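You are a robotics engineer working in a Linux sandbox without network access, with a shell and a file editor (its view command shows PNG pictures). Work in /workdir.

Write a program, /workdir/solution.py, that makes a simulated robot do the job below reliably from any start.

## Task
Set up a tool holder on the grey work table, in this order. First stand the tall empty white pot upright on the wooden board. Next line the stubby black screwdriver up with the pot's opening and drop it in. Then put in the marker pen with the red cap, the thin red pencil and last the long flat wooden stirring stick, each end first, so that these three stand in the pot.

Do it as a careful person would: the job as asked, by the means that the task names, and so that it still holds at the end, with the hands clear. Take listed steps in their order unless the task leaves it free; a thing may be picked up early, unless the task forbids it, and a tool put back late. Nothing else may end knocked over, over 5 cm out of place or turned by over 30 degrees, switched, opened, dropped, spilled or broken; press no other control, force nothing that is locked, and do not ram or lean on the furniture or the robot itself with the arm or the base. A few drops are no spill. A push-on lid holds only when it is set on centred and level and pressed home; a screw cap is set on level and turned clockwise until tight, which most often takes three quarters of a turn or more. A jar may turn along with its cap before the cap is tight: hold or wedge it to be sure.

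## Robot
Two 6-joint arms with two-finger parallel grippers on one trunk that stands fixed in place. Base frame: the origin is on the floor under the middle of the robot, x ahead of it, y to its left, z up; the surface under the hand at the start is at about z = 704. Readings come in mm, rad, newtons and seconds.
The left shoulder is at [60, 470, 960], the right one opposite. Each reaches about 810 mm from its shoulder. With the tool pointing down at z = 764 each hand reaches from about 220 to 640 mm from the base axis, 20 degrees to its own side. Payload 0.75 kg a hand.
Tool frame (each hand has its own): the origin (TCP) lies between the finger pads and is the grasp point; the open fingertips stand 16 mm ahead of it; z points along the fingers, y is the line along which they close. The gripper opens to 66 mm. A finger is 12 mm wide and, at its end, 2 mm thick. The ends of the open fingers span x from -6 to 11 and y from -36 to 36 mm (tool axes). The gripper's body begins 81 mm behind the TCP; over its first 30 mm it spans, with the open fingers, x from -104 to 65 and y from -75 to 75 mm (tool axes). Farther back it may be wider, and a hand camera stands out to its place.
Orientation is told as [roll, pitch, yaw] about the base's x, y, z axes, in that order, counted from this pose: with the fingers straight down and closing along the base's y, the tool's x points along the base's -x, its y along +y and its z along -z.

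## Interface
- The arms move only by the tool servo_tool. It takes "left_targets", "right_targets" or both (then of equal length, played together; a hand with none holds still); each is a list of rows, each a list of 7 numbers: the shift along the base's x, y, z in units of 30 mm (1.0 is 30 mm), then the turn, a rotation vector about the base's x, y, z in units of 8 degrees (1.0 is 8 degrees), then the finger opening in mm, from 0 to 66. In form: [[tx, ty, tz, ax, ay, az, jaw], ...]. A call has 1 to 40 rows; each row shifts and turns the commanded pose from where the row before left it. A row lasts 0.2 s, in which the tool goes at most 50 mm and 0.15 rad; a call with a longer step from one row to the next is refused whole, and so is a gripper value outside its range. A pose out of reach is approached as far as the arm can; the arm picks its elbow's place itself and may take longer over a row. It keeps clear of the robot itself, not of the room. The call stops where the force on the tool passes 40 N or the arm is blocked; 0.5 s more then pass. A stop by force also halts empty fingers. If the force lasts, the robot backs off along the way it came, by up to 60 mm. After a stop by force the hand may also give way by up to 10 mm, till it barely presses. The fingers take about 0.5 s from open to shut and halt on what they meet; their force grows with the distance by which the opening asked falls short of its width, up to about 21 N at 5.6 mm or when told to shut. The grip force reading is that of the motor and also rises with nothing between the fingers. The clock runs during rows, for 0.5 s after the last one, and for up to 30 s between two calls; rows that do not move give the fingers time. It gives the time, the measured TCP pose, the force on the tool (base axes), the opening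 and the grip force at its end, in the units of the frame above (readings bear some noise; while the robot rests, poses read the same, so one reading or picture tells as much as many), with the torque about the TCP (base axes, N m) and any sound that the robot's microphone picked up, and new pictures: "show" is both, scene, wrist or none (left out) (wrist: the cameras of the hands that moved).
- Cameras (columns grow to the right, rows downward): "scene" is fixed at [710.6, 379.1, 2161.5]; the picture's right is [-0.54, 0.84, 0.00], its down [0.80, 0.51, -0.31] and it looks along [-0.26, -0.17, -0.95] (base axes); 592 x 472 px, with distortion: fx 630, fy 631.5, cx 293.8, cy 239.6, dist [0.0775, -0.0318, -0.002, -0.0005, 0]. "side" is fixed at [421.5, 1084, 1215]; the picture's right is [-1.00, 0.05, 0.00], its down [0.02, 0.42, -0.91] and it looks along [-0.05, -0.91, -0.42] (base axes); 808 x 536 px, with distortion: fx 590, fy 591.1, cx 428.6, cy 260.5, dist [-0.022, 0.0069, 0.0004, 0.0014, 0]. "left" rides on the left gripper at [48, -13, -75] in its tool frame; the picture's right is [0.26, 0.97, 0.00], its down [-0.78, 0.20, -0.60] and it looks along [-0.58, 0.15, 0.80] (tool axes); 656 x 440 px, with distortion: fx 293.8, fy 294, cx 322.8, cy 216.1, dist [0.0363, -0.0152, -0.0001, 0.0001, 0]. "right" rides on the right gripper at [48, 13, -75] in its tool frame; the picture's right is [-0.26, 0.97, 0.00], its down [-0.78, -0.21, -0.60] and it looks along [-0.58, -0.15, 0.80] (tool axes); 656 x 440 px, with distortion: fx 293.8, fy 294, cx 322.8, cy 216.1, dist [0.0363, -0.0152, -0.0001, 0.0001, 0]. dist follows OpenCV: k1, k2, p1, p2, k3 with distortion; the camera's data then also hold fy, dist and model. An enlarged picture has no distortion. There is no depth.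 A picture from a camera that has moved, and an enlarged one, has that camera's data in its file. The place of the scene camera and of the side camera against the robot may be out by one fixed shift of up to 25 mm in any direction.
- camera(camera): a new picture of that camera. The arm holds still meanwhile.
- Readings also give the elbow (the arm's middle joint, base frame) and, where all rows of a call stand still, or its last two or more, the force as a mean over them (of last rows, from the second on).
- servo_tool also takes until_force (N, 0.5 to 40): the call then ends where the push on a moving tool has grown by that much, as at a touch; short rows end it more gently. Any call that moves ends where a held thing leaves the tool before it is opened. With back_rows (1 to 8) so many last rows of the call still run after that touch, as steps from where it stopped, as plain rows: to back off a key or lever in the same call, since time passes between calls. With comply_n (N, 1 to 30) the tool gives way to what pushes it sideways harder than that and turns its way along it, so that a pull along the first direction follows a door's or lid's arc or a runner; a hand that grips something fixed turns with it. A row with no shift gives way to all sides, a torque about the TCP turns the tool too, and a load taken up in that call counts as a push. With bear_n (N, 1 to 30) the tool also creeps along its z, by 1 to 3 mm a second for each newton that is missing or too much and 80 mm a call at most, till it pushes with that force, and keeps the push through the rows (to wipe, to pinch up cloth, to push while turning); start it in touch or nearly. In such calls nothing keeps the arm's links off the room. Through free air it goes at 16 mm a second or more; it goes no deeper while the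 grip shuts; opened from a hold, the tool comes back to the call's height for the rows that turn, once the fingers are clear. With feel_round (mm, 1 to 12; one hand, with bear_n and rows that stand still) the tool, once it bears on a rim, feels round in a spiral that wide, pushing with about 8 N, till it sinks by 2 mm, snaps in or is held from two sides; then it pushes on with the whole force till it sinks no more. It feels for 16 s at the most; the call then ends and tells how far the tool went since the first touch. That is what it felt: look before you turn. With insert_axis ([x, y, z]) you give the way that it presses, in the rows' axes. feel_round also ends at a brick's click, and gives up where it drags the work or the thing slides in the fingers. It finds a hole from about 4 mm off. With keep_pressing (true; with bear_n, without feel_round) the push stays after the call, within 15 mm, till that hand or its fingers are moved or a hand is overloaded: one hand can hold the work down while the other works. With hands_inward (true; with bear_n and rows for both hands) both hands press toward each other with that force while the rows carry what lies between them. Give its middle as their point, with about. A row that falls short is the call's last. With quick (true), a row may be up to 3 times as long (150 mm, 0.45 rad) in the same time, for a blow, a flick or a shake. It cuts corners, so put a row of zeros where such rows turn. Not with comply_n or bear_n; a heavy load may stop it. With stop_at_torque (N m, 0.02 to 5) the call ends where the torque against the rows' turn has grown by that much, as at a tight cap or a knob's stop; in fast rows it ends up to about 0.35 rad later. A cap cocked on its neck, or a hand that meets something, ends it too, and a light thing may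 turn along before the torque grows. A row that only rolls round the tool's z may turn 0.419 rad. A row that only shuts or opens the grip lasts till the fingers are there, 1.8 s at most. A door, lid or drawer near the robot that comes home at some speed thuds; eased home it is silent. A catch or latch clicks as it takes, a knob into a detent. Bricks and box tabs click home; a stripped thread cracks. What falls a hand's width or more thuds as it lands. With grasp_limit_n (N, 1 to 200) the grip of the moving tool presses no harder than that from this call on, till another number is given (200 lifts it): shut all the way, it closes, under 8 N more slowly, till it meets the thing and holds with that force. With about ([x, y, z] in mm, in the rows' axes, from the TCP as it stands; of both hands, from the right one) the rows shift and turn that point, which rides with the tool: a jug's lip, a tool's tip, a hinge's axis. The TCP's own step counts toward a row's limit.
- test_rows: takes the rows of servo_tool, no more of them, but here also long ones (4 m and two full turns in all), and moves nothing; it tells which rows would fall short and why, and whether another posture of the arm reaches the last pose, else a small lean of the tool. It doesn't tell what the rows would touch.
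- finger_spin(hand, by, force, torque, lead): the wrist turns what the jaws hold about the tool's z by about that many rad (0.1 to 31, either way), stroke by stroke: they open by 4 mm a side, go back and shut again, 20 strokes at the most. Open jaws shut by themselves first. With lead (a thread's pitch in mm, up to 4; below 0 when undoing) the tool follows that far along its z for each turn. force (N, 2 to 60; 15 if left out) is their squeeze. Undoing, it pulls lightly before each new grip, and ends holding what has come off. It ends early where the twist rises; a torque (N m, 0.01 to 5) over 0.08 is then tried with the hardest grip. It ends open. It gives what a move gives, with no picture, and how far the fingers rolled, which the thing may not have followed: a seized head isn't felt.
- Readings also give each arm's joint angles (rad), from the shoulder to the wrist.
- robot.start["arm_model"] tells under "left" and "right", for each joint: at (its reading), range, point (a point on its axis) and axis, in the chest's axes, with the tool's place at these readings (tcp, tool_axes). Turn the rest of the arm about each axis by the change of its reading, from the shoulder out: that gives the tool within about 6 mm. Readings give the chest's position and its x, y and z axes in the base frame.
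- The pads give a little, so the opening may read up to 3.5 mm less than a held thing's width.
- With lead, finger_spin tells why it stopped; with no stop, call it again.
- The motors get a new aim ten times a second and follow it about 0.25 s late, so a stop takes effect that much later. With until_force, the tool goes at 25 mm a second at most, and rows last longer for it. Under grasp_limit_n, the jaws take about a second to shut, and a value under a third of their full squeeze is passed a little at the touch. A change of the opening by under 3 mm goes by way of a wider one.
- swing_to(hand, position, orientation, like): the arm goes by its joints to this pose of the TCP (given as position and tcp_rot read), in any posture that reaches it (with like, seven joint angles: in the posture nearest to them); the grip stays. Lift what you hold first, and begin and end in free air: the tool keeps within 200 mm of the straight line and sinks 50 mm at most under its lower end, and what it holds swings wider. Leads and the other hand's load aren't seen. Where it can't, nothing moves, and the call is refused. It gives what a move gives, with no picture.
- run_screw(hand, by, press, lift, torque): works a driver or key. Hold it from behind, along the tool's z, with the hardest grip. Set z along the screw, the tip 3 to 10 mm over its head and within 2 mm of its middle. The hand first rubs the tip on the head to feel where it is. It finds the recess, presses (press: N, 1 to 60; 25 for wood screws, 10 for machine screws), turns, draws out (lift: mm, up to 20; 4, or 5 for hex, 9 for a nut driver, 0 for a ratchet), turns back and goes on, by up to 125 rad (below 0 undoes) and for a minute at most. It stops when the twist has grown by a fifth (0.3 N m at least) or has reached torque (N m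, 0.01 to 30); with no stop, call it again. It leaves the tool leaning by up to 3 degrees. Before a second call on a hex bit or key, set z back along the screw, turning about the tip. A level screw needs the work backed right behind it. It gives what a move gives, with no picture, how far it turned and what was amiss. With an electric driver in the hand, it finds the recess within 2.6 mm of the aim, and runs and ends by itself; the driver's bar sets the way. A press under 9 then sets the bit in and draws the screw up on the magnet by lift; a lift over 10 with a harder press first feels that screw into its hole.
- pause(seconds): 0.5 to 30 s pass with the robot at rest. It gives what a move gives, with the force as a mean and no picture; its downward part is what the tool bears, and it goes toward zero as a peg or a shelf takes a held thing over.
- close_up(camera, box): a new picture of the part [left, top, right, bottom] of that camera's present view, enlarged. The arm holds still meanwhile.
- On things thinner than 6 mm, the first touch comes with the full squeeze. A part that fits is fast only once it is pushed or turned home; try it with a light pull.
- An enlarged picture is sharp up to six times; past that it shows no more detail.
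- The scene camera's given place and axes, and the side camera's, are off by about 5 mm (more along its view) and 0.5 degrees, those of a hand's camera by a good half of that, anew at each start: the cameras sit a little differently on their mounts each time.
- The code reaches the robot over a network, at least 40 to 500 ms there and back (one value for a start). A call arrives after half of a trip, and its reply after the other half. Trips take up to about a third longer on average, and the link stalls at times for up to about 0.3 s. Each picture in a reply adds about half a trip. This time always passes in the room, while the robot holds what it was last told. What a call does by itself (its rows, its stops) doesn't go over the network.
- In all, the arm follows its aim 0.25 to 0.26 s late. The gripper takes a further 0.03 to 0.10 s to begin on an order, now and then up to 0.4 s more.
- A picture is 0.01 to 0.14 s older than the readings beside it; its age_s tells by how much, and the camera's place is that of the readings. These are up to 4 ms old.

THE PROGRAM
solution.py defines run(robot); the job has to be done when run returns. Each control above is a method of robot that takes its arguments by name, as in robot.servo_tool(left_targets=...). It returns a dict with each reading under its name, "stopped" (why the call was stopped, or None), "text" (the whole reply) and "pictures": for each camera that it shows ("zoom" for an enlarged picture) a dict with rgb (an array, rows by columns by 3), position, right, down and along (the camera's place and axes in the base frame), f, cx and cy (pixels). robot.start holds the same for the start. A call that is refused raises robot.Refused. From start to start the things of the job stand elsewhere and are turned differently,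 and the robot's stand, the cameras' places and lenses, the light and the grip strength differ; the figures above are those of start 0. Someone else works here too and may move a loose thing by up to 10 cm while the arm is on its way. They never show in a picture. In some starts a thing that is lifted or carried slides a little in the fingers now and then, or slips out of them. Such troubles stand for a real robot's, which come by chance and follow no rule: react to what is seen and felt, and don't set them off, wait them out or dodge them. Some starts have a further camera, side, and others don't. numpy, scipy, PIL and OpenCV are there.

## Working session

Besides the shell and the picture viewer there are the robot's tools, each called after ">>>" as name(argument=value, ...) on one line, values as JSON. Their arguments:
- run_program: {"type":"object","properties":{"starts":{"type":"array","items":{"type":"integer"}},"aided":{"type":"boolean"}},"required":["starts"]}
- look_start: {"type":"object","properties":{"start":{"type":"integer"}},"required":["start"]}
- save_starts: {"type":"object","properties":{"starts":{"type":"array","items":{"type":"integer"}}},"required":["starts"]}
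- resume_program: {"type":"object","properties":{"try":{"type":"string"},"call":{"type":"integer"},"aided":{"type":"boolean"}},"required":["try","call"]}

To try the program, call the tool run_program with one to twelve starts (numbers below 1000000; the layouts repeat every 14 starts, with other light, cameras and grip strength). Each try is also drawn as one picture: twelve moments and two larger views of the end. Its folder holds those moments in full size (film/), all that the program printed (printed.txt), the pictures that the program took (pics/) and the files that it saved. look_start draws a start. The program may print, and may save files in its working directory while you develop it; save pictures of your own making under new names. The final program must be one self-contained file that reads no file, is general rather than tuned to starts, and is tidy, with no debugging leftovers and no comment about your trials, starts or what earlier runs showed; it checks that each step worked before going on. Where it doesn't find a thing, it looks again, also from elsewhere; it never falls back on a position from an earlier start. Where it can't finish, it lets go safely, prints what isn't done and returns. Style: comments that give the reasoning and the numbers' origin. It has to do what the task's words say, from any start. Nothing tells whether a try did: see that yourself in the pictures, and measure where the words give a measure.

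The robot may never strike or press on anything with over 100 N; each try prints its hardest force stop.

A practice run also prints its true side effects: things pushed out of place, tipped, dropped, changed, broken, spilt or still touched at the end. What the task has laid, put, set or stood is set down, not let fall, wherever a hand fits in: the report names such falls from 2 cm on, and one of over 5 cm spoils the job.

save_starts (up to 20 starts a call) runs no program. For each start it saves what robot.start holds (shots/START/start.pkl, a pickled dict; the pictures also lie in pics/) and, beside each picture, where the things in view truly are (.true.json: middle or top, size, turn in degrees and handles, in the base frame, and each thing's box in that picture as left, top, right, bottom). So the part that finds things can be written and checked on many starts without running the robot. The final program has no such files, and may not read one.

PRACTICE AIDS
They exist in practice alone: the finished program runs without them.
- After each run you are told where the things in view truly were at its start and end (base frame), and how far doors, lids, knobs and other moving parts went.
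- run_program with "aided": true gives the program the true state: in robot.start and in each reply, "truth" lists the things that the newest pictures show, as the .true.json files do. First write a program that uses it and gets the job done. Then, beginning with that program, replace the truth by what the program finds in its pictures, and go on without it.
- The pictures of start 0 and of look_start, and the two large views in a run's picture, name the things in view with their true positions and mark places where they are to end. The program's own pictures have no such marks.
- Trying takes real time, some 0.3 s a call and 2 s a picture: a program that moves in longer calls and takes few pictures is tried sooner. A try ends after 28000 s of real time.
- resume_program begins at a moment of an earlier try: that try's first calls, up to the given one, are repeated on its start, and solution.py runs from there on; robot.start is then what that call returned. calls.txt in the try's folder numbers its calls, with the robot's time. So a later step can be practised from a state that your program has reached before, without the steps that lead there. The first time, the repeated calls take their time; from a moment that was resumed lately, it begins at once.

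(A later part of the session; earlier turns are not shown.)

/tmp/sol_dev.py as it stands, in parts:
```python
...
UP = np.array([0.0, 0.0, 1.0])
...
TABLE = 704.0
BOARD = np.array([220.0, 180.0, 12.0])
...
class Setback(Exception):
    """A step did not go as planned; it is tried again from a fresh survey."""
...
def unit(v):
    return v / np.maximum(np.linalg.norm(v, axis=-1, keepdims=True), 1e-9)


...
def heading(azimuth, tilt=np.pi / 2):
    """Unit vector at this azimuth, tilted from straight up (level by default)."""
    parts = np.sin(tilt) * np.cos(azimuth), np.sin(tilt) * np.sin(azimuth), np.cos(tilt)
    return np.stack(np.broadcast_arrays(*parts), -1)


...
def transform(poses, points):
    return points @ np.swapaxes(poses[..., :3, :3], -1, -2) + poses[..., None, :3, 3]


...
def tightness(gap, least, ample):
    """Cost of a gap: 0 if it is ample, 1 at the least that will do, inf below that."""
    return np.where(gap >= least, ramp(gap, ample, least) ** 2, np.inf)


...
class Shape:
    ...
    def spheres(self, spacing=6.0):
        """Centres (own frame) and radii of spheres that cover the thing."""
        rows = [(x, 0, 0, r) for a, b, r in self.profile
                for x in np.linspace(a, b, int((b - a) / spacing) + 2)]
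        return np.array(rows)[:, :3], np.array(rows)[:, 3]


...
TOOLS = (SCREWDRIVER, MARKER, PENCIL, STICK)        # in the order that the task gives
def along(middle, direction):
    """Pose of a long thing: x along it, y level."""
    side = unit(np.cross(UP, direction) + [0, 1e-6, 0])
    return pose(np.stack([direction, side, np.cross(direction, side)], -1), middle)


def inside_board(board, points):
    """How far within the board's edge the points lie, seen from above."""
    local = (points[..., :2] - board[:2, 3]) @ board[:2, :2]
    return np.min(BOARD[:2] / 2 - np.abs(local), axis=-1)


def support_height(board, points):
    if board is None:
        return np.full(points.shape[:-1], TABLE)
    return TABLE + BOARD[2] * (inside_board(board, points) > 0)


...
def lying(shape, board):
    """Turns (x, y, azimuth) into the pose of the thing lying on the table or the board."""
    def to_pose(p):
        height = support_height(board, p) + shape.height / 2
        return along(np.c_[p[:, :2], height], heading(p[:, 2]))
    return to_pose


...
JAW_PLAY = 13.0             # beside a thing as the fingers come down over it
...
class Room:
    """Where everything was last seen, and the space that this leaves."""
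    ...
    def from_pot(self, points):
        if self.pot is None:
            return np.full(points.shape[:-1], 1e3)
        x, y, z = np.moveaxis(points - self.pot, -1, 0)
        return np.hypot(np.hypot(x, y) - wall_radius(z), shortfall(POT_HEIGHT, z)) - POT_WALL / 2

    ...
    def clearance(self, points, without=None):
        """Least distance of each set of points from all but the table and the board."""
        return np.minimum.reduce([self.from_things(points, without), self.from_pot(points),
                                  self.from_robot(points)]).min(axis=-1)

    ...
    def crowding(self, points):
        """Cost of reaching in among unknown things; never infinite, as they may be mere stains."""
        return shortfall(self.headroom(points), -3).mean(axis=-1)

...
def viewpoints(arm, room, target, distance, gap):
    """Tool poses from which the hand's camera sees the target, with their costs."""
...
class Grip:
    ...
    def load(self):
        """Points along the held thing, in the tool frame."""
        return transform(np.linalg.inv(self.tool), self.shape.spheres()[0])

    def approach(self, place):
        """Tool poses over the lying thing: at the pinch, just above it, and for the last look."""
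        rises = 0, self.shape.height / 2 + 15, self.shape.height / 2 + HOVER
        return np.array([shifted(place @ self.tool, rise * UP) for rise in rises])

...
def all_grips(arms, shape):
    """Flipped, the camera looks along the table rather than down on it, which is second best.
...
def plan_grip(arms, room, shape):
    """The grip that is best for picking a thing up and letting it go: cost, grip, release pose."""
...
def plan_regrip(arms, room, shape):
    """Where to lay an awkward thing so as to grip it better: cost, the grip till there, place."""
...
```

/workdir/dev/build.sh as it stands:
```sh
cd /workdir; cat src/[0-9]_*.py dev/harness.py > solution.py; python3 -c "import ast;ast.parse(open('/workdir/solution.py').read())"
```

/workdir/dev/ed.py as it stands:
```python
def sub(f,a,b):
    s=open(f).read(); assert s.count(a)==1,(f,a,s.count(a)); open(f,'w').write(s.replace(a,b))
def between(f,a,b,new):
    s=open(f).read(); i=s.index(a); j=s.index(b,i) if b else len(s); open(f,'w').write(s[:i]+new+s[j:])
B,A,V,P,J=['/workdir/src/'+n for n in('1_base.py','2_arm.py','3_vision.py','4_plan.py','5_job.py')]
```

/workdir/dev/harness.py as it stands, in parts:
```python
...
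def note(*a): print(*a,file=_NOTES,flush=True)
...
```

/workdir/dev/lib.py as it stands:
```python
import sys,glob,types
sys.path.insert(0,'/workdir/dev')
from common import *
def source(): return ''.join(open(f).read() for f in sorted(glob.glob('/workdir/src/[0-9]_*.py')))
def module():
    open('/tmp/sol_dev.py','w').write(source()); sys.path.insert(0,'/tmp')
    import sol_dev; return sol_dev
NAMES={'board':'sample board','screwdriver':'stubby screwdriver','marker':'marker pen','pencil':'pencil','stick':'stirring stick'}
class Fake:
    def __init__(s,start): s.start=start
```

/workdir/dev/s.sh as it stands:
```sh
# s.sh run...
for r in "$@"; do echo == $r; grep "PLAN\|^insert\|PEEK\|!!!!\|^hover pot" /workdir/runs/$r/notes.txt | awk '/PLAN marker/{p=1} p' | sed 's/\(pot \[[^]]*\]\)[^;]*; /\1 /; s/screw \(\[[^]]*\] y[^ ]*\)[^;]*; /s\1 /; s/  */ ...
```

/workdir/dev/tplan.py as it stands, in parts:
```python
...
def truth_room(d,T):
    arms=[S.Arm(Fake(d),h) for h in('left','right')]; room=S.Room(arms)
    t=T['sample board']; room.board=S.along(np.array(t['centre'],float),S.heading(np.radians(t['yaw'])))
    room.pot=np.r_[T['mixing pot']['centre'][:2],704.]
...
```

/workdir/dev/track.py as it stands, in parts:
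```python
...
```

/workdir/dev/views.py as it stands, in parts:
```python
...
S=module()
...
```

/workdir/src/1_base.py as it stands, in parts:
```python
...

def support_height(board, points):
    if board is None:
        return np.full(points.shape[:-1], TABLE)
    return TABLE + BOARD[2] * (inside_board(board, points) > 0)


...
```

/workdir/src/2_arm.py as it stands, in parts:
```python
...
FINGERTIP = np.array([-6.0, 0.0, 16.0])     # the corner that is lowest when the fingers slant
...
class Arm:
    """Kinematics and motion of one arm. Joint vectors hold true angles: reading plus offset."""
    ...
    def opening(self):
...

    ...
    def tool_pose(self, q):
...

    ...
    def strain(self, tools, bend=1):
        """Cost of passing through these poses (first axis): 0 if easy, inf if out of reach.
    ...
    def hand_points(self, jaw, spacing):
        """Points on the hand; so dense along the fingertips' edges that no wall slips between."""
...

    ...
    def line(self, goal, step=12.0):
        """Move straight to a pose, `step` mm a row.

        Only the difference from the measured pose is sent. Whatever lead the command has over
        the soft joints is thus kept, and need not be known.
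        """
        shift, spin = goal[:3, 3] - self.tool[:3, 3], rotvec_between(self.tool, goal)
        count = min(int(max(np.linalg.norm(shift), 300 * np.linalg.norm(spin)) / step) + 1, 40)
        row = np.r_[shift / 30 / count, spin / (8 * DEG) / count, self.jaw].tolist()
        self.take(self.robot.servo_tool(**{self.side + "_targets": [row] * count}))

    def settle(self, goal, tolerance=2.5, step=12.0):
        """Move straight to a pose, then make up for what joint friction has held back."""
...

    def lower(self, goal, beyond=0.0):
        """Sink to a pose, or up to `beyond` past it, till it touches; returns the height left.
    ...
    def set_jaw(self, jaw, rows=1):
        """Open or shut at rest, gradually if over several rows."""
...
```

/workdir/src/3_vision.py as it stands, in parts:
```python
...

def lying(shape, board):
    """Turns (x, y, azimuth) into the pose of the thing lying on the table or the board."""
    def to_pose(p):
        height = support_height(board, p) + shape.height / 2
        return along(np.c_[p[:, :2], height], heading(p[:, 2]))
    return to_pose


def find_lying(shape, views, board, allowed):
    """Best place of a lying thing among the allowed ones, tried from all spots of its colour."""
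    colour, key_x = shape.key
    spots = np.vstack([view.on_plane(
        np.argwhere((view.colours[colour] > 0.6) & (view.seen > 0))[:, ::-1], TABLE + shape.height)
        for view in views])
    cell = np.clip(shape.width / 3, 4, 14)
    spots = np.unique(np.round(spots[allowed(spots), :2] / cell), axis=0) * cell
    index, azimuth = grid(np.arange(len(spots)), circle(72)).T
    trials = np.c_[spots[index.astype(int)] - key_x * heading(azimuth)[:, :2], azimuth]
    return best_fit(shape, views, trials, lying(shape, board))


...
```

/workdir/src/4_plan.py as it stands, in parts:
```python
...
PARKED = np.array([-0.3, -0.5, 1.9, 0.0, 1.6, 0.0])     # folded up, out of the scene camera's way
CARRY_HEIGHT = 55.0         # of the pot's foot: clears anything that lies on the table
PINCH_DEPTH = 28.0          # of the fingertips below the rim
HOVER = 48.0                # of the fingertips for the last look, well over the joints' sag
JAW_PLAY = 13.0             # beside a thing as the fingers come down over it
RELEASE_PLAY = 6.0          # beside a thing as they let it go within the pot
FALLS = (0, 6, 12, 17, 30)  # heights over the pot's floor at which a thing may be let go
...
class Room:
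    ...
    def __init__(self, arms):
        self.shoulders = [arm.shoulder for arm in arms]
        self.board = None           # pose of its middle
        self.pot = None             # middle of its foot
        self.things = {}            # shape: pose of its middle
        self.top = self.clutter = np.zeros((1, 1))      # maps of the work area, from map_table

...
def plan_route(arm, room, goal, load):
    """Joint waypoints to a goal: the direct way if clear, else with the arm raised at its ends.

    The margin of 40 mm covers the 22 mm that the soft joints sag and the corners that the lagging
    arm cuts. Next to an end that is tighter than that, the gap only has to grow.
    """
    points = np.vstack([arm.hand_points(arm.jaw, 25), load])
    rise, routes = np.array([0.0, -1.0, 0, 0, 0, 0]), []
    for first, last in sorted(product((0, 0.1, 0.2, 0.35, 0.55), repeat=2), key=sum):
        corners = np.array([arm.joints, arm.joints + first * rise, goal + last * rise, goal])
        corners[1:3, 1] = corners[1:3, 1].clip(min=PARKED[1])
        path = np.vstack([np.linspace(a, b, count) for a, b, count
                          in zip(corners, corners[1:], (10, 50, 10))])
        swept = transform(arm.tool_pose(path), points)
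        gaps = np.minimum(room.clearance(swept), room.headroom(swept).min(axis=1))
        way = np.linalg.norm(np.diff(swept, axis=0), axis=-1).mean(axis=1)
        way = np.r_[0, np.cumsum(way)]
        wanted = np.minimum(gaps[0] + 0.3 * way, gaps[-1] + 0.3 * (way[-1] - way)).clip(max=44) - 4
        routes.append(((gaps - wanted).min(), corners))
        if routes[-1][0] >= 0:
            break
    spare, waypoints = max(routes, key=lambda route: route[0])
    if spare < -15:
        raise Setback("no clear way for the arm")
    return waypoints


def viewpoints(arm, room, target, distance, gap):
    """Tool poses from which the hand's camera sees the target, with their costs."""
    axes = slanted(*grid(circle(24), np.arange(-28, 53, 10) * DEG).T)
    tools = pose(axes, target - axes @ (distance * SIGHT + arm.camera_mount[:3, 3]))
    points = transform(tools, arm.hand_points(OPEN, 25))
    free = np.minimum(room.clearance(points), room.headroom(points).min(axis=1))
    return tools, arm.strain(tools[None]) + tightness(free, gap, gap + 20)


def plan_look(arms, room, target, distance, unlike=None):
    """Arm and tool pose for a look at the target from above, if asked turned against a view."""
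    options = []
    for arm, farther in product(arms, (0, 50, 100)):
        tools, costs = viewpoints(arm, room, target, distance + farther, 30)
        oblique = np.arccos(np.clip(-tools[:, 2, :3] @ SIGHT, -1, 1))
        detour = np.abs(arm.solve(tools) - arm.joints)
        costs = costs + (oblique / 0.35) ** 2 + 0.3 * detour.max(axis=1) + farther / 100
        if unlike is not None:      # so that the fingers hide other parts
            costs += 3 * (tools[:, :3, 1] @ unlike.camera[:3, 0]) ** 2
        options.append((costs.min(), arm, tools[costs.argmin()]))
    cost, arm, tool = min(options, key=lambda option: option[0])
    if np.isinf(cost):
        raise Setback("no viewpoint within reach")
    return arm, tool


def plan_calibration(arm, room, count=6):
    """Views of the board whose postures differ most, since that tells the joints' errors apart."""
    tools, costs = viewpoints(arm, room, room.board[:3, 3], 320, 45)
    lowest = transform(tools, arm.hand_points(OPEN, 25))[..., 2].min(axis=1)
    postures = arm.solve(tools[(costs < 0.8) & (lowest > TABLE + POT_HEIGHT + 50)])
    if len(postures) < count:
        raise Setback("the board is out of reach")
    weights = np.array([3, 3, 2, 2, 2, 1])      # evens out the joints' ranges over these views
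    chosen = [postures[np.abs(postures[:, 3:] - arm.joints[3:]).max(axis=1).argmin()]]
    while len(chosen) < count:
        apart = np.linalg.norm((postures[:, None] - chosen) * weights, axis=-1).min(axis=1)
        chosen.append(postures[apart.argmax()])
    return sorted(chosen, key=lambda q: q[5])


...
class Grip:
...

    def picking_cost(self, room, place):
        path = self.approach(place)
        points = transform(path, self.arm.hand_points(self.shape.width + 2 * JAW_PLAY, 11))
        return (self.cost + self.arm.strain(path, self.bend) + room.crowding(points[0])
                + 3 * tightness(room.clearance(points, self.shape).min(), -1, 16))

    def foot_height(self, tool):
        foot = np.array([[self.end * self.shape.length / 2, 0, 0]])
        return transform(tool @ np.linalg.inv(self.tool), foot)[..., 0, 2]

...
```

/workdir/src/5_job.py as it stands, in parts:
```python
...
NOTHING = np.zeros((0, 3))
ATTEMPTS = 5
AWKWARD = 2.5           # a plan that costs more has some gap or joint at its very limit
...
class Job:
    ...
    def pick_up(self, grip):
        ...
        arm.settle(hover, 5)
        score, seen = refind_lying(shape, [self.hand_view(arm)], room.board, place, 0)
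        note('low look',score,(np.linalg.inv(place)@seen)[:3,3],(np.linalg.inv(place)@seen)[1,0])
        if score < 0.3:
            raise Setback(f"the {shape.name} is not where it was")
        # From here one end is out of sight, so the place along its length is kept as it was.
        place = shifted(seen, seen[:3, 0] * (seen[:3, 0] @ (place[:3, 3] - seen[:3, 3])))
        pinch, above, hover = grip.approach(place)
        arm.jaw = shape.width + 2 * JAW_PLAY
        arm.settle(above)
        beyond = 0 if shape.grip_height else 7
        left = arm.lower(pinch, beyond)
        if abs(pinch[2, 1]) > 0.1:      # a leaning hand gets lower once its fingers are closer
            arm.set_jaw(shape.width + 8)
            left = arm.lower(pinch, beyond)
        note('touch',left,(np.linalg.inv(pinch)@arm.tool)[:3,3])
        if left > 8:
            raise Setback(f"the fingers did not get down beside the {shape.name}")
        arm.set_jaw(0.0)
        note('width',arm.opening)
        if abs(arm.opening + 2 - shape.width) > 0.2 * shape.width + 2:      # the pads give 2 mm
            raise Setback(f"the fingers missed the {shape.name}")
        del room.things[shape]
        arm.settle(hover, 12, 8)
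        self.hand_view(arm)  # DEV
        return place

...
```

```bash
cd /workdir; python3 dev/track.py 015_start31 170 | head -24 | cut -c1-200; grep "#18[0-9]\|#19[0-2] " runs/015_start31/notes.txt | sed 's/  */ /g; s/servo_tool //' | cut -c1-130
```

```text
182 scene take_overview/survey pen seen pot ((415, -62, 781), -86.0, 0) board ((415, -41, 710), 16.0, 0) screwdriver ((410, -68, 737), 103.0, 42) pen ((568, -184, 713), 77.0, 0) pencil ((427, -245, 70
186 right look_at/locate pen seen spreader ((695, -524, 739), -86.0, 0) tile ((925, -226, 815), -84.0, 90) tile ((929, -168, 815), -60.0, 90) tile ((929, -284, 815), -60.0, 90) tile ((925, -110, 815),
189 right pick_up/put_in pen seen spacer ((816, -464, 710), -45.0, 0) spacer ((843, -437, 710), -45.0, 0) spacer ((843, -464, 710), -45.0, 0) tile ((925, -226, 815), -84.0, 90) tile ((929, -284, 815),
202 right pick_up/put_in pen seen pen ((567, -185, 768), 78.0, 2) spacer ((816, -464, 710), -45.0, 0) spacer ((843, -437, 710), -45.0, 0) spacer ((843, -464, 710), -45.0, 0) tile ((925, -226, 815), -8
210 scene recheck_pot/lower_into_pot pen seen pot ((370, -61, 781), -85.0, 0) screwdriver ((365, -67, 737), 104.0, 42) pen ((450, -51, 945), -169.0, 80)
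230 scene take_overview/survey pen seen pen ((568, -183, 713), 74.0, 0)
234 right look_at/inspect pen seen
237 right look_at/inspect pen seen
239 right look_at/locate pen seen tile ((925, -226, 815), -84.0, 90) tile ((929, -168, 815), -60.0, 90) tile ((925, -110, 815), -84.0, 90) tile ((929, -284, 815), -60.0, 90) spacer ((816, -464, 710), 
242 right pick_up/put_in pen seen spacer ((816, -464, 710), -45.0, 0) spacer ((843, -437, 710), -45.0, 0) spacer ((843, -464, 710), -45.0, 0) tile ((925, -226, 815), -84.0, 90) tile ((929, -284, 815),
256 right pick_up/put_in pen seen pen ((566, -181, 769), 76.0, 1) spacer ((816, -464, 710), -45.0, 0) spacer ((843, -437, 710), -45.0, 0) spacer ((843, -464, 710), -45.0, 0) tile ((925, -226, 815), -8
262 scene recheck_pot/lower_into_pot pen seen pot ((349, -63, 781), -82.0, 0) screwdriver ((345, -69, 737), 106.0, 42) pen ((406, -50, 944), -170.0, 83)
284 scene take_overview/survey pen seen pen ((567, -182, 713), 72.0, 0)
285 scene take_overview/survey pen seen
289 right look_at/stand_pot pen seen
299 left stand_pot/g pen seen
313 scene carry_pot/stand_pot pen seen pot ((424, -36, 826), -74.0, 3) screwdriver ((421, -34, 779), 111.0, 82)
327 left look_at/stand_pot pen seen pot ((425, -35, 781), -70.0, 0) screwdriver ((419, -34, 734), 115.0, 78)
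329 left look_at/inspect pen seen
336 right look_at/inspect pen seen
338 right look_at/locate pen seen tile ((925, -226, 815), -84.0, 90) tile ((929, -168, 815), -60.0, 90) tile ((925, -110, 815), -84.0, 90) tile ((929, -284, 815), -60.0, 90) spacer ((816, -464, 710), 
341 right pick_up/put_in pen seen spacer ((816, -464, 710), -45.0, 0) spacer ((843, -437, 710), -45.0, 0) spacer ((843, -464, 710), -45.0, 0) tile ((925, -226, 815), -84.0, 90) tile ((929, -284, 815),
354 right pick_up/put_in pen seen pen ((566, -180, 769), 72.0, 2) spacer ((816, -464, 710), -45.0, 0) spacer ((843, -437, 710), -45.0, 0) spacer ((843, -464, 710), -45.0, 0) tile ((925, -226, 815), -8
361 scene recheck_pot/lower_into_pot pen seen pot ((367, -27, 781), -63.0, 0) screwdriver ((361, -26, 734), 122.0, 78) pen ((443, -5, 941), -122.0, 80)
 #180 swing_to r 0 t271.4 [ 425. -462. 1035.] [-0.1 -0.06 1.75 0.24 1.34 0.53] F [14. -1. 3.] P-8.3 w 66.0 
 #181 swing_to r 0 t272.9 [ 293. -541. 1099.] [-0.28 -0.47 1.9 -0.01 1.57 -0.01] F [11. -2. 6.] P-9.9 w 66.0 
 #182 camera {'camera': 'scene'}
 #183 swing_to r 0 t276.8 [ 427. -474. 1061.] [-0.07 -0.04 1.62 0.11 1.47 0.5 ] F [-12. 0. -6.] P4.6 w 66.0 
 #184 swing_to r 0 t278.5 [ 528. -355. 974.] [0.14 0.4 1.32 0.24 1.38 1.02] F [-16. -4. -3.] P4.3 w 66.0 
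 #185 swing_to r 0 t280.1 [ 556. -210. 843.] [0.36 0.84 1.02 0.38 1.27 1.52] F [-21. -7. 2.] P4.5 w 66.0 
 #186 camera {'camera': 'right'}
 #187 swing_to r 0 t283.5 [ 542. -242. 745.] [0.24 0.83 1.52 0.91 0.74 1.34] F [ 17. 4. -11.] P-8.1 w 66.0 
 #188 r 3 t285.1 [ 552. -241. 771.] [0.24 0.78 1.52 0.91 0.72 1.35] F [16. 4. -9.] P-7.6 w 66.0 
 #189 camera {'camera': 'right'}
 #190 r 3 t287.3 [ 554. -239. 758.] [0.24 0.81 1.52 0.97 0.7 1.26] F [-15. -3. 7.] P4.7 w 46.2 
 #191 r 2 t288.7 [ 552. -241. 740.] [0.24 0.85 1.51 0.97 0.7 1.27] F [-14. -3. 7.] P5.0 w 46.2 
 #192 r 3 t290.2 [ 551. -241. 731.] [0.24 0.87 1.5 0.97 0.69 1.26] F [-12. -3. 8.] P5.5 w 46.2 
```

```bash
cd /workdir; cat > /tmp/t.py <<'EOF'
import sys; sys.path.insert(0,'/workdir/dev')
from views import *
run='015_start31'
log,V=pickle.load(open('/workdir/runs/%s/log.pkl'%run,'rb')); st=pickle.load(open('/workdir/runs/%s/states.pkl'%run,'rb'))[4]
d,T=load(3); arms=[S.Arm(Fake(d),h) for h in('left','right')]; room=S.Room(arms); room.board=st['board']; room.pot=st['pot']
a=arms[1]; a.offsets=st['arms'][1][0]
def q(i): return np.delete(log[i][2]['right_joint angles'],2)+a.offsets
g=[g for g in S.all_grips([a],S.MARKER) if g.end==1][0]
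hand=a.hand_points(0,25)
for i in (203,204,205,206):
    print(i,'cmd',np.delete(log[i][1]['like'],2),np.array(log[i][1]['position']),log[i][2]['text'][:0])
    path=np.linspace(q(i-1),q(i),9); tp=a.tool_pose(path)
    L=S.transform(tp,g.load); H=S.transform(tp,hand)
    print('  load',room.from_pot(L).min(1),'\n  hand',room.from_pot(H).min(1)); print('  foot',L[::2,-1].round(0).tolist())
print(log[204][2]['text'][:600])
EOF
python3 /tmp/t.py
```

```text
203 cmd [0.24 0.58 1.52 0.9  0.74 1.36] [ 576.9  -234.52  879.94] Traceback (most recent call last):
  File "/tmp/t.py", line 12, in <module>
    path=np.linspace(q(i-1),q(i),9); tp=a.tool_pose(path)
                     ~^^^^^
  File "/tmp/t.py", line 7, in q
    def q(i): return np.delete(log[i][2]['right_joint angles'],2)+a.offsets
                               ~~~~~~~~~^^^^^^^^^^^^^^^^^^^^^^
KeyError: 'right_joint angles'
```

```bash
cd /workdir; sed -i "s/def q(i): return np.delete(log\[i\]/def q(i): return np.delete(log[i if i!=202 else 201]/" /tmp/t.py; python3 /tmp/t.py
```

```text
203 cmd [0.24 0.58 1.52 0.9  0.74 1.36] [ 576.9  -234.52  879.94] 
  load [115.56 116.72 117.74 118.6  119.32 119.88 120.28 120.52 121.81] 
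  hand [126.86 128.17 130.   132.31 135.08 138.29 141.91 145.9  148.59]
  foot [[578.0, -133.0, 769.0], [583.0, -131.0, 790.0], [588.0, -129.0, 811.0], [592.0, -128.0, 833.0], [595.0, -127.0, 854.0]]
204 cmd [0.61 0.42 1.45 0.14 0.79 1.16] [ 503.89 -135.55  946.53] 
  load [121.81  94.53  69.55  47.02  27.05   9.83   4.13  13.75  23.12] 
  hand [148.59 131.51 116.46 103.35  92.2   83.03  76.38  73.58  75.06]
  foot [[595.0, -127.0, 854.0], [550.0, -96.0, 852.0], [510.0, -78.0, 850.0], [478.0, -69.0, 849.0], [456.0, -65.0, 853.0]]
205 cmd [ 0.98  0.2   1.38 -0.61  0.84  0.97] [ 438.55  -61.57 1116.15] 
  load [ 23.12  34.41  44.38  53.67  64.37  77.28  92.98 111.74 133.61] 
  hand [ 75.06  83.71  96.62 112.93 132.01 153.4  176.83 202.07 228.92]
  foot [[456.0, -65.0, 853.0], [444.0, -65.0, 870.0], [439.0, -64.0, 895.0], [440.0, -62.0, 930.0], [442.0, -57.0, 975.0]]
206 cmd [ 0.98  0.4   1.38 -0.61  0.84  0.97] [ 449.77  -44.93 1003.7 ] 
  load [133.61 122.97 112.48 102.18  92.14  82.46  73.26  64.76  57.24] 
  hand [228.92 217.79 206.62 195.42 184.2  172.97 161.74 150.5  139.28]
  foot [[442.0, -57.0, 975.0], [442.0, -57.0, 953.0], [442.0, -58.0, 931.0], [441.0, -59.0, 908.0], [440.0, -61.0, 886.0]]
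t: 307.1
left_position: [279.3, 541.4, 1098.2]
left_tcp_rot: [0.019, -0.113, 0.297]
left_ft_force: [1.0, -0.3, 0.6]
left_moment: [0.0, 0.01, 0.0]
left_gripper_width: 65.8
left_finger_force: 0.1
left_joint angles: [-0.3, -0.49, 0.0, 1.915, -0.019, 1.606, -0.003]
left_elbow: [-27.2, 443.5, 1253.3]
right_position: [503.4, -137.8, 920.7]
right_tcp_rot: [0.45, -0.035, -0.649]
right_ft_force: [17.7, 11.2, -2.1]
right_moment: [-0.06, 0.29, -0.1]
right_gripper_width: 15.9
right_finger_force: 32.2
right_joint angles: [0.606, 0.461, 0.0, 1.454, 0.15, 0.792, 1.162]
right_elbow: [212.8, -364.3, 1201.2]
ch
```

```bash
cd /workdir; cp -r src bak/src_015; cat > /tmp/e.py <<'EOF'
import sys; sys.path.insert(0,'/workdir/dev')
from ed import *
sub(P,'''    The margin of 40 mm covers the 22 mm that the soft joints sag and the corners that the lagging
    arm cuts. Next to an end that is tighter than that, the gap only has to grow.
''','''    The margin of 75 mm covers the 30 to 40 mm by which the soft joints trail below their command,
    and the corners that they cut. Next to an end that is tighter, the gap only has to grow.
''')
sub(P,".clip(max=44) - 4",".clip(max=79) - 4")
sub(P,"if spare < -15:","if spare < -25:")
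sub(P,'''product(arms, (0, 50, 100)):
        tools, costs = viewpoints(arm, room, target, distance + farther, 30)''','''product(arms, (0, 50, 100, 150)):
        tools, costs = viewpoints(arm, room, target, distance + farther)''')
sub(P,"def viewpoints(arm, room, target, distance, gap):","def viewpoints(arm, room, target, distance):")
sub(P,"tightness(free, gap, gap + 20)","tightness(free, 45, 70)")
sub(P,"room.board[:3, 3], 320, 45)","room.board[:3, 3], 320)")
sub(B,'''def support_height(board, points):
    if board is None:
        return np.full(points.shape[:-1], TABLE)
    return TABLE + BOARD[2] * (inside_board(board, points) > 0)
''','''def support_height(board, points, margin=0.0):
    """Height of the table or the board under the points, the board taken `margin` larger."""
    if board is None:
        return np.full(points.shape[:-1], TABLE)
    return TABLE + BOARD[2] * (inside_board(board, points) > -margin)
''')
between(V,"def lying(shape, board):","def find_lying",'''def lying(shape, board):
    """Turns (x, y, azimuth) into the pose of the thing lying on the table or the board.

    With its middle off the board and one end over it, it slopes up over the board's edge.
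    """
    x = np.linspace(-0.5, 0.5, 9) * shape.length

    def to_pose(p):
        direction = heading(p[:, 2])
        steps = support_height(board, p[:, None, :2] + x[:, None] * direction[:, None, :2]) - TABLE
        slopes = (steps - steps[:, [4]]).clip(min=0) / (np.abs(x) + shape.length / 2)
        slope = slopes.max(axis=1)
        height = TABLE + steps[:, 4] + (slope * shape.length + shape.height) / 2
        rise = slope * np.sign(x[slopes.argmax(axis=1)])
        return along(np.c_[p[:, :2], height], unit(direction + rise[:, None] * UP))
    return to_pose


''')
between(P,"    def picking_cost(self","    def foot_height",'''    def opening(self, room, place):
        """Cost of coming down over the lying thing, and the opening of the jaws to do it with."""
        path, options = self.approach(place), []
        for play, cost in JAW_PLAYS:
            jaw = self.shape.width + 2 * play
            points = transform(path, self.arm.hand_points(jaw, 11))
            # Fingers that land on the board's edge can still take a thing that stands out above it.
            for margin, penalty in ((7, 2.0), (1, 4.0 if self.shape.height > BOARD[2] else np.inf)):
                cost += penalty if np.any(support_height(room.board, points[0], margin)
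                                          > points[0, :, 2].clip(min=TABLE) + 5) else 0
            options.append((cost + room.crowding(points[0])
                            + 3 * tightness(room.clearance(points, self.shape).min(), -1, 16), jaw))
        return min(options)

    def picking_cost(self, room, place):
        path = self.approach(place)
        failures = sum(np.linalg.norm((tool - path[0]) * [50, 50, 50, 1]) < 45 for tool in room.failed)
        cost = self.cost + self.arm.strain(path, self.bend) + 2 * failures
        return cost + self.opening(room, place)[0] if np.isfinite(cost) else cost

''')
between(P,"JAW_PLAY = 13.0","RELEASE_PLAY","JAW_PLAYS = ((13.0, 0.0), (7.0, 0.6))   # (gap beside a thing as the fingers come down, its cost)\n")
sub(P,'''        self.top = self.clutter''','''        self.failed = []            # tool poses at which a pinch has failed
        self.top = self.clutter''')
sub(P,"CARRY_HEIGHT = 55.0 ","CARRY_HEIGHT = 50.0 ")
between(J,"        arm.jaw = shape.width + 2 * JAW_PLAY","        del room.things[shape]",'''        _, arm.jaw = grip.opening(room, place)
        arm.settle(above)
        room.failed.append(pinch)       # until it has worked
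        # Fingertips that belong on the table feel for it, as heights are only good to 5 mm.
        tip = transform(pinch, FINGERTIP[None])[0]
        beyond = 7 if tip[2] < support_height(room.board, tip) + 3 else 0
        left = arm.lower(pinch, beyond)
        if abs(pinch[2, 1]) > 0.1:      # a leaning hand gets lower once its fingers are closer
            arm.set_jaw(shape.width + 8)
            left = arm.lower(pinch, beyond)
        note('touch',left,(np.linalg.inv(pinch)@arm.tool)[:3,3],arm.jaw)
        if left > 8 + support_height(room.board, tip, arm.jaw / 2) - support_height(room.board, tip):
            raise Setback(f"the fingers did not get down beside the {shape.name}")
        arm.set_jaw(0.0)
        note('width',arm.opening)
        if abs(arm.opening + 2 - shape.width) > 0.2 * shape.width + 2:      # the pads give 2 mm
            raise Setback(f"the fingers missed the {shape.name}")
        room.failed.pop()
''')
sub(J,"ATTEMPTS = 5","ATTEMPTS = 8")
EOF
python3 /tmp/e.py;  sh dev/build.sh; sh dev/s.sh 015_start35 015_start32 | grep -A3 "PLAN stick"; cat > /tmp/t.py <<'EOF'
# things dropped at random places round the board: is there always a plan?
import sys; sys.path.insert(0,'/workdir/dev')
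from tplan import *
rng=np.random.default_rng(int(sys.argv[1]))
for k in range(16):
    s=rng.integers(14); d,T=load(s); arms,room=truth_room(d,T); room.pot=room.board[:3,3]+[0,0,6]
    n=rng.integers(4); sh=S.TOOLS[n]
    for o in S.TOOLS[:n]: del room.things[o]
    if n: room.things[S.SCREWDRIVER]=S.along(room.pot+[0,0,20],S.heading(2.3))
    while True:
        p=room.things[sh][:2,3]+(room.pot[:2]-room.things[sh][:2,3])*rng.uniform(0,1)+rng.normal(size=2)*50
        P=S.lying(sh,room.board)(np.array([[*p,rng.uniform(0,6.28)]]))[0]; c,r=sh.spheres()
        if (room.clearance(S.transform(P,c)[:,None],sh)-r).min()>0 and p[0]>260: break
    room.things[sh]=P; t0=time.time()
    c,g,rel=S.plan_grip(arms,room,sh); c2=None
    if c>S.AWKWARD: c2=round(float(S.plan_regrip(arms,room,sh)[0]),1)
    print(s,sh.name,P[:3,3],P[:3,0],'pot d %.0f'%np.linalg.norm(p-room.pot[:2]),'in board %.0f'%S.inside_board(room.board,p),'c %.1f'%c,c2,'%.0fs'%(time.time()-t0))
EOF
(python3 /tmp/t.py 1 > /tmp/a.txt & python3 /tmp/t.py 2 > /tmp/b.txt; wait); cat /tmp/a.txt /tmp/b.txt | sed 's/  */ /g'
```

```text
PLAN stick left cost 0.49 end 1 slant 22 lean -0 goal [331. 195.11 839.34] [-0. -0.14 -0.99]
insert 0.17337359346743142 [-1.05 -0.62 0.17]
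PEEK down pot [344 143 781] s[349 145 736] y-134 pen [302 145 788] y-176 t78 [719 856]; penci [357 94 805] y-78 t101 [720 890]; stick [330 196 839] y80 t98 [720 959];
PEEK clear pot [344 143 781] s[349 145 736] y-134 pen [302 145 788] y-176 t78 [719 856]; penci [357 94 805] y-78 t101 [720 890]; stick [330 196 840] y80 t98 [720 959];
--
PLAN stick left cost 0.78 end 1 slant 30 lean -0 goal [334.66 -92.19 839.34] [ 0.04 0.14 -0.99]
insert 6.606121219690976 [-0.28 -0.81 6.61]
PEEK down pot [370 -46 781] s[366 -43 736] y-19 pen [407 -26 787] y-150 t78 [720 855]; penci [394 -90 804] y123 t77 [719 889]; stick [344 -94 839] y-106 t81 [720 958];
PEEK clear pot [370 -46 781] s[366 -43 736] y-19 pen [407 -26 787] y-150 t78 [720 855]; penci [394 -90 804] y123 t77 [719 889]; stick [348 -96 834] y-112 t70 [720 949];
6 pencil [ 353.63 -216.36 720. ] [-0.95 -0.3 0. ] pot d 96 in board 13 c 3.0 1.3 7s
1 screwdriver [ 410.58 -220.53 720.5 ] [-0.82 0.57 0. ] pot d 257 in board -147 c 1.2 None 0s
12 screwdriver [ 434.38 -394.28 720.5 ] [-1. 0.09 0. ] pot d 314 in board -216 c 1.4 None 0s
1 stick [299.53 44.09 720. ] [-0.17 0.99 0. ] pot d 90 in board 3 c 1.6 None 1s
10 screwdriver [384.97 -51.84 732.5 ] [-0.72 -0.7 0. ] pot d 94 in board 18 c 3.6 2.8 1s
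6 stick [468.36 58.69 708. ] [-0.98 -0.18 0. ] pot d 205 in board -103 c 0.5 None 0s
12 marker [ 345.56 -279.26 713. ] [-0.84 -0.55 0. ] pot d 230 in board -135 c 3.4 1.5 4s
11 marker [ 354.89 -185.46 713. ] [ 0.23 -0.97 0. ] pot d 148 in board -56 c 1.7 None 1s
12 screwdriver [ 455.73 -199.76 727.36] [-0.15 0.98 0.14] pot d 119 in board -25 c 1.2 None 0s
12 screwdriver [ 443.95 -361.65 720.5 ] [ 0.97 -0.23 0. ] pot d 281 in board -182 c 2.8 1.7 1s
12 screwdriver [ 427.45 -331.76 720.5 ] [-0.85 -0.53 0. ] pot d 253 in board -159 c 2.1 None 0s
12 screwdriver [ 432.33 -287.67 720.5 ] [ 0.75 -0.66 0. ] pot d 209 in board -116 c 1.6 None 0s
1 pencil [ 491.48 -283.95 708. ] [ 0.49 -0.87 0. ] pot d 336 in board -221 c 0.2 None 1s
4 screwdriver [ 336.95 -126.74 732.5 ] [-0.41 0.91 0. ] pot d 87 in board 3 c 1.3 None 0s
0 pencil [ 509.43 -159.74 708. ] [-0.08 1. 0. ] pot d 196 in board -104 c 0.3 None 0s
7 marker [377.41 -5.61 719.86] [-0.16 -0.98 -0.1 ] pot d 143 in board -42 c 3.8 2.2 7s
11 marker [ 314.94 -318.51 713. ] [-0.81 -0.59 0. ] pot d 287 in board -194 c 3.2 1.5 4s
11 pencil [ 534.76 -220.03 708. ] [-0.55 -0.83 0. ] pot d 235 in board -97 c 0.8 None 1s
4 pencil [ 445.3 -403.53 708. ] [-0.88 0.47 0. ] pot d 357 in board -170 c 0.7 None 1s
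3 pencil [ 350.47 -181.06 708. ] [ 0.75 -0.67 0. ] pot d 154 in board -25 c 0.4 None 1s
7 pencil [340.96 -20.04 708. ] [ 0.78 -0.63 0. ] pot d 154 in board -62 c 1.5 None 1s
6 pencil [ 345.2 -197.25 720. ] [-0.53 0.85 0. ] pot d 86 in board 32 c 0.2 None 1s
10 pencil [ 291.24 -379.57 708. ] [-0.3 -0.95 0. ] pot d 253 in board -93 c 1.4 None 1s
8 marker [526.17 -97.36 719.86] [0.33 0.94 0.1 ] pot d 136 in board -46 c 5.9 inf 7s
13 screwdriver [ 351.76 -279.23 720.5 ] [ 0.5 -0.87 0. ] pot d 330 in board -240 c 3.7 2.7 2s
5 screwdriver [ 485.82 -114.92 720.5 ] [ 0.9 -0.44 0. ] pot d 208 in board -83 c 3.7 2.7 2s
3 stick [399.75 456.74 708. ] [ 0.47 -0.89 0. ] pot d 498 in board -390 c 0.2 None 1s
7 screwdriver [ 363.76 -155.69 720.5 ] [-0.42 0.91 0. ] pot d 290 in board -192 c 1.4 None 0s
3 screwdriver [ 395.16 -240.12 720.5 ] [1. 0.04 0. ] pot d 200 in board -95 c 4.1 3.0 2s
12 screwdriver [ 398.08 -442.84 720.5 ] [-0.76 -0.65 0. ] pot d 367 in board -274 c 1.1 None 0s
0 marker [394.11 51.79 725. ] [0.4 0.92 0. ] pot d 68 in board 50 c 6.4 6.7 4s
1 marker [ 420.29 -114.1 719.86] [ 0.27 -0.96 -0.1 ] pot d 153 in board -43 c 1.0 None 1s
```

```bash
cd /workdir; ls; ls src dev bak; wc -l src/*.py solution.py; ls runs 2>/dev/null | tail -20
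```

```text
bak
dev
pics
runs
shots
solution.py
src
start0
bak:
src_009
src_010
src_012
src_013
src_014
src_015

dev:
build.sh
col.py
collect.py
common.py
ed.py
exp1.py
exp2.py
exp3.py
exp4.py
explib.py
fit2.py
fitm.py
harness.py
kin.py
lib.py
meas.py
mont.py
n.sh
pnp.py
replay.py
s.sh
summ.py
tinpot.py
tplan.py
tq.py
track.py
views.py

src:
1_base.py
2_arm.py
3_vision.py
4_plan.py
5_job.py
   239 src/1_base.py
   237 src/2_arm.py
   276 src/3_vision.py
   382 src/4_plan.py
   434 src/5_job.py
  1635 solution.py
  3203 total
013_start24
013_start25
013_start26
013_start28
014_start20
014_start21
014_start22
014_start23
014_start25
014_start27
015_start29
015_start30
015_start31
015_start32
015_start33
015_start34
015_start35
015_start36
015_start37
015_start41
```

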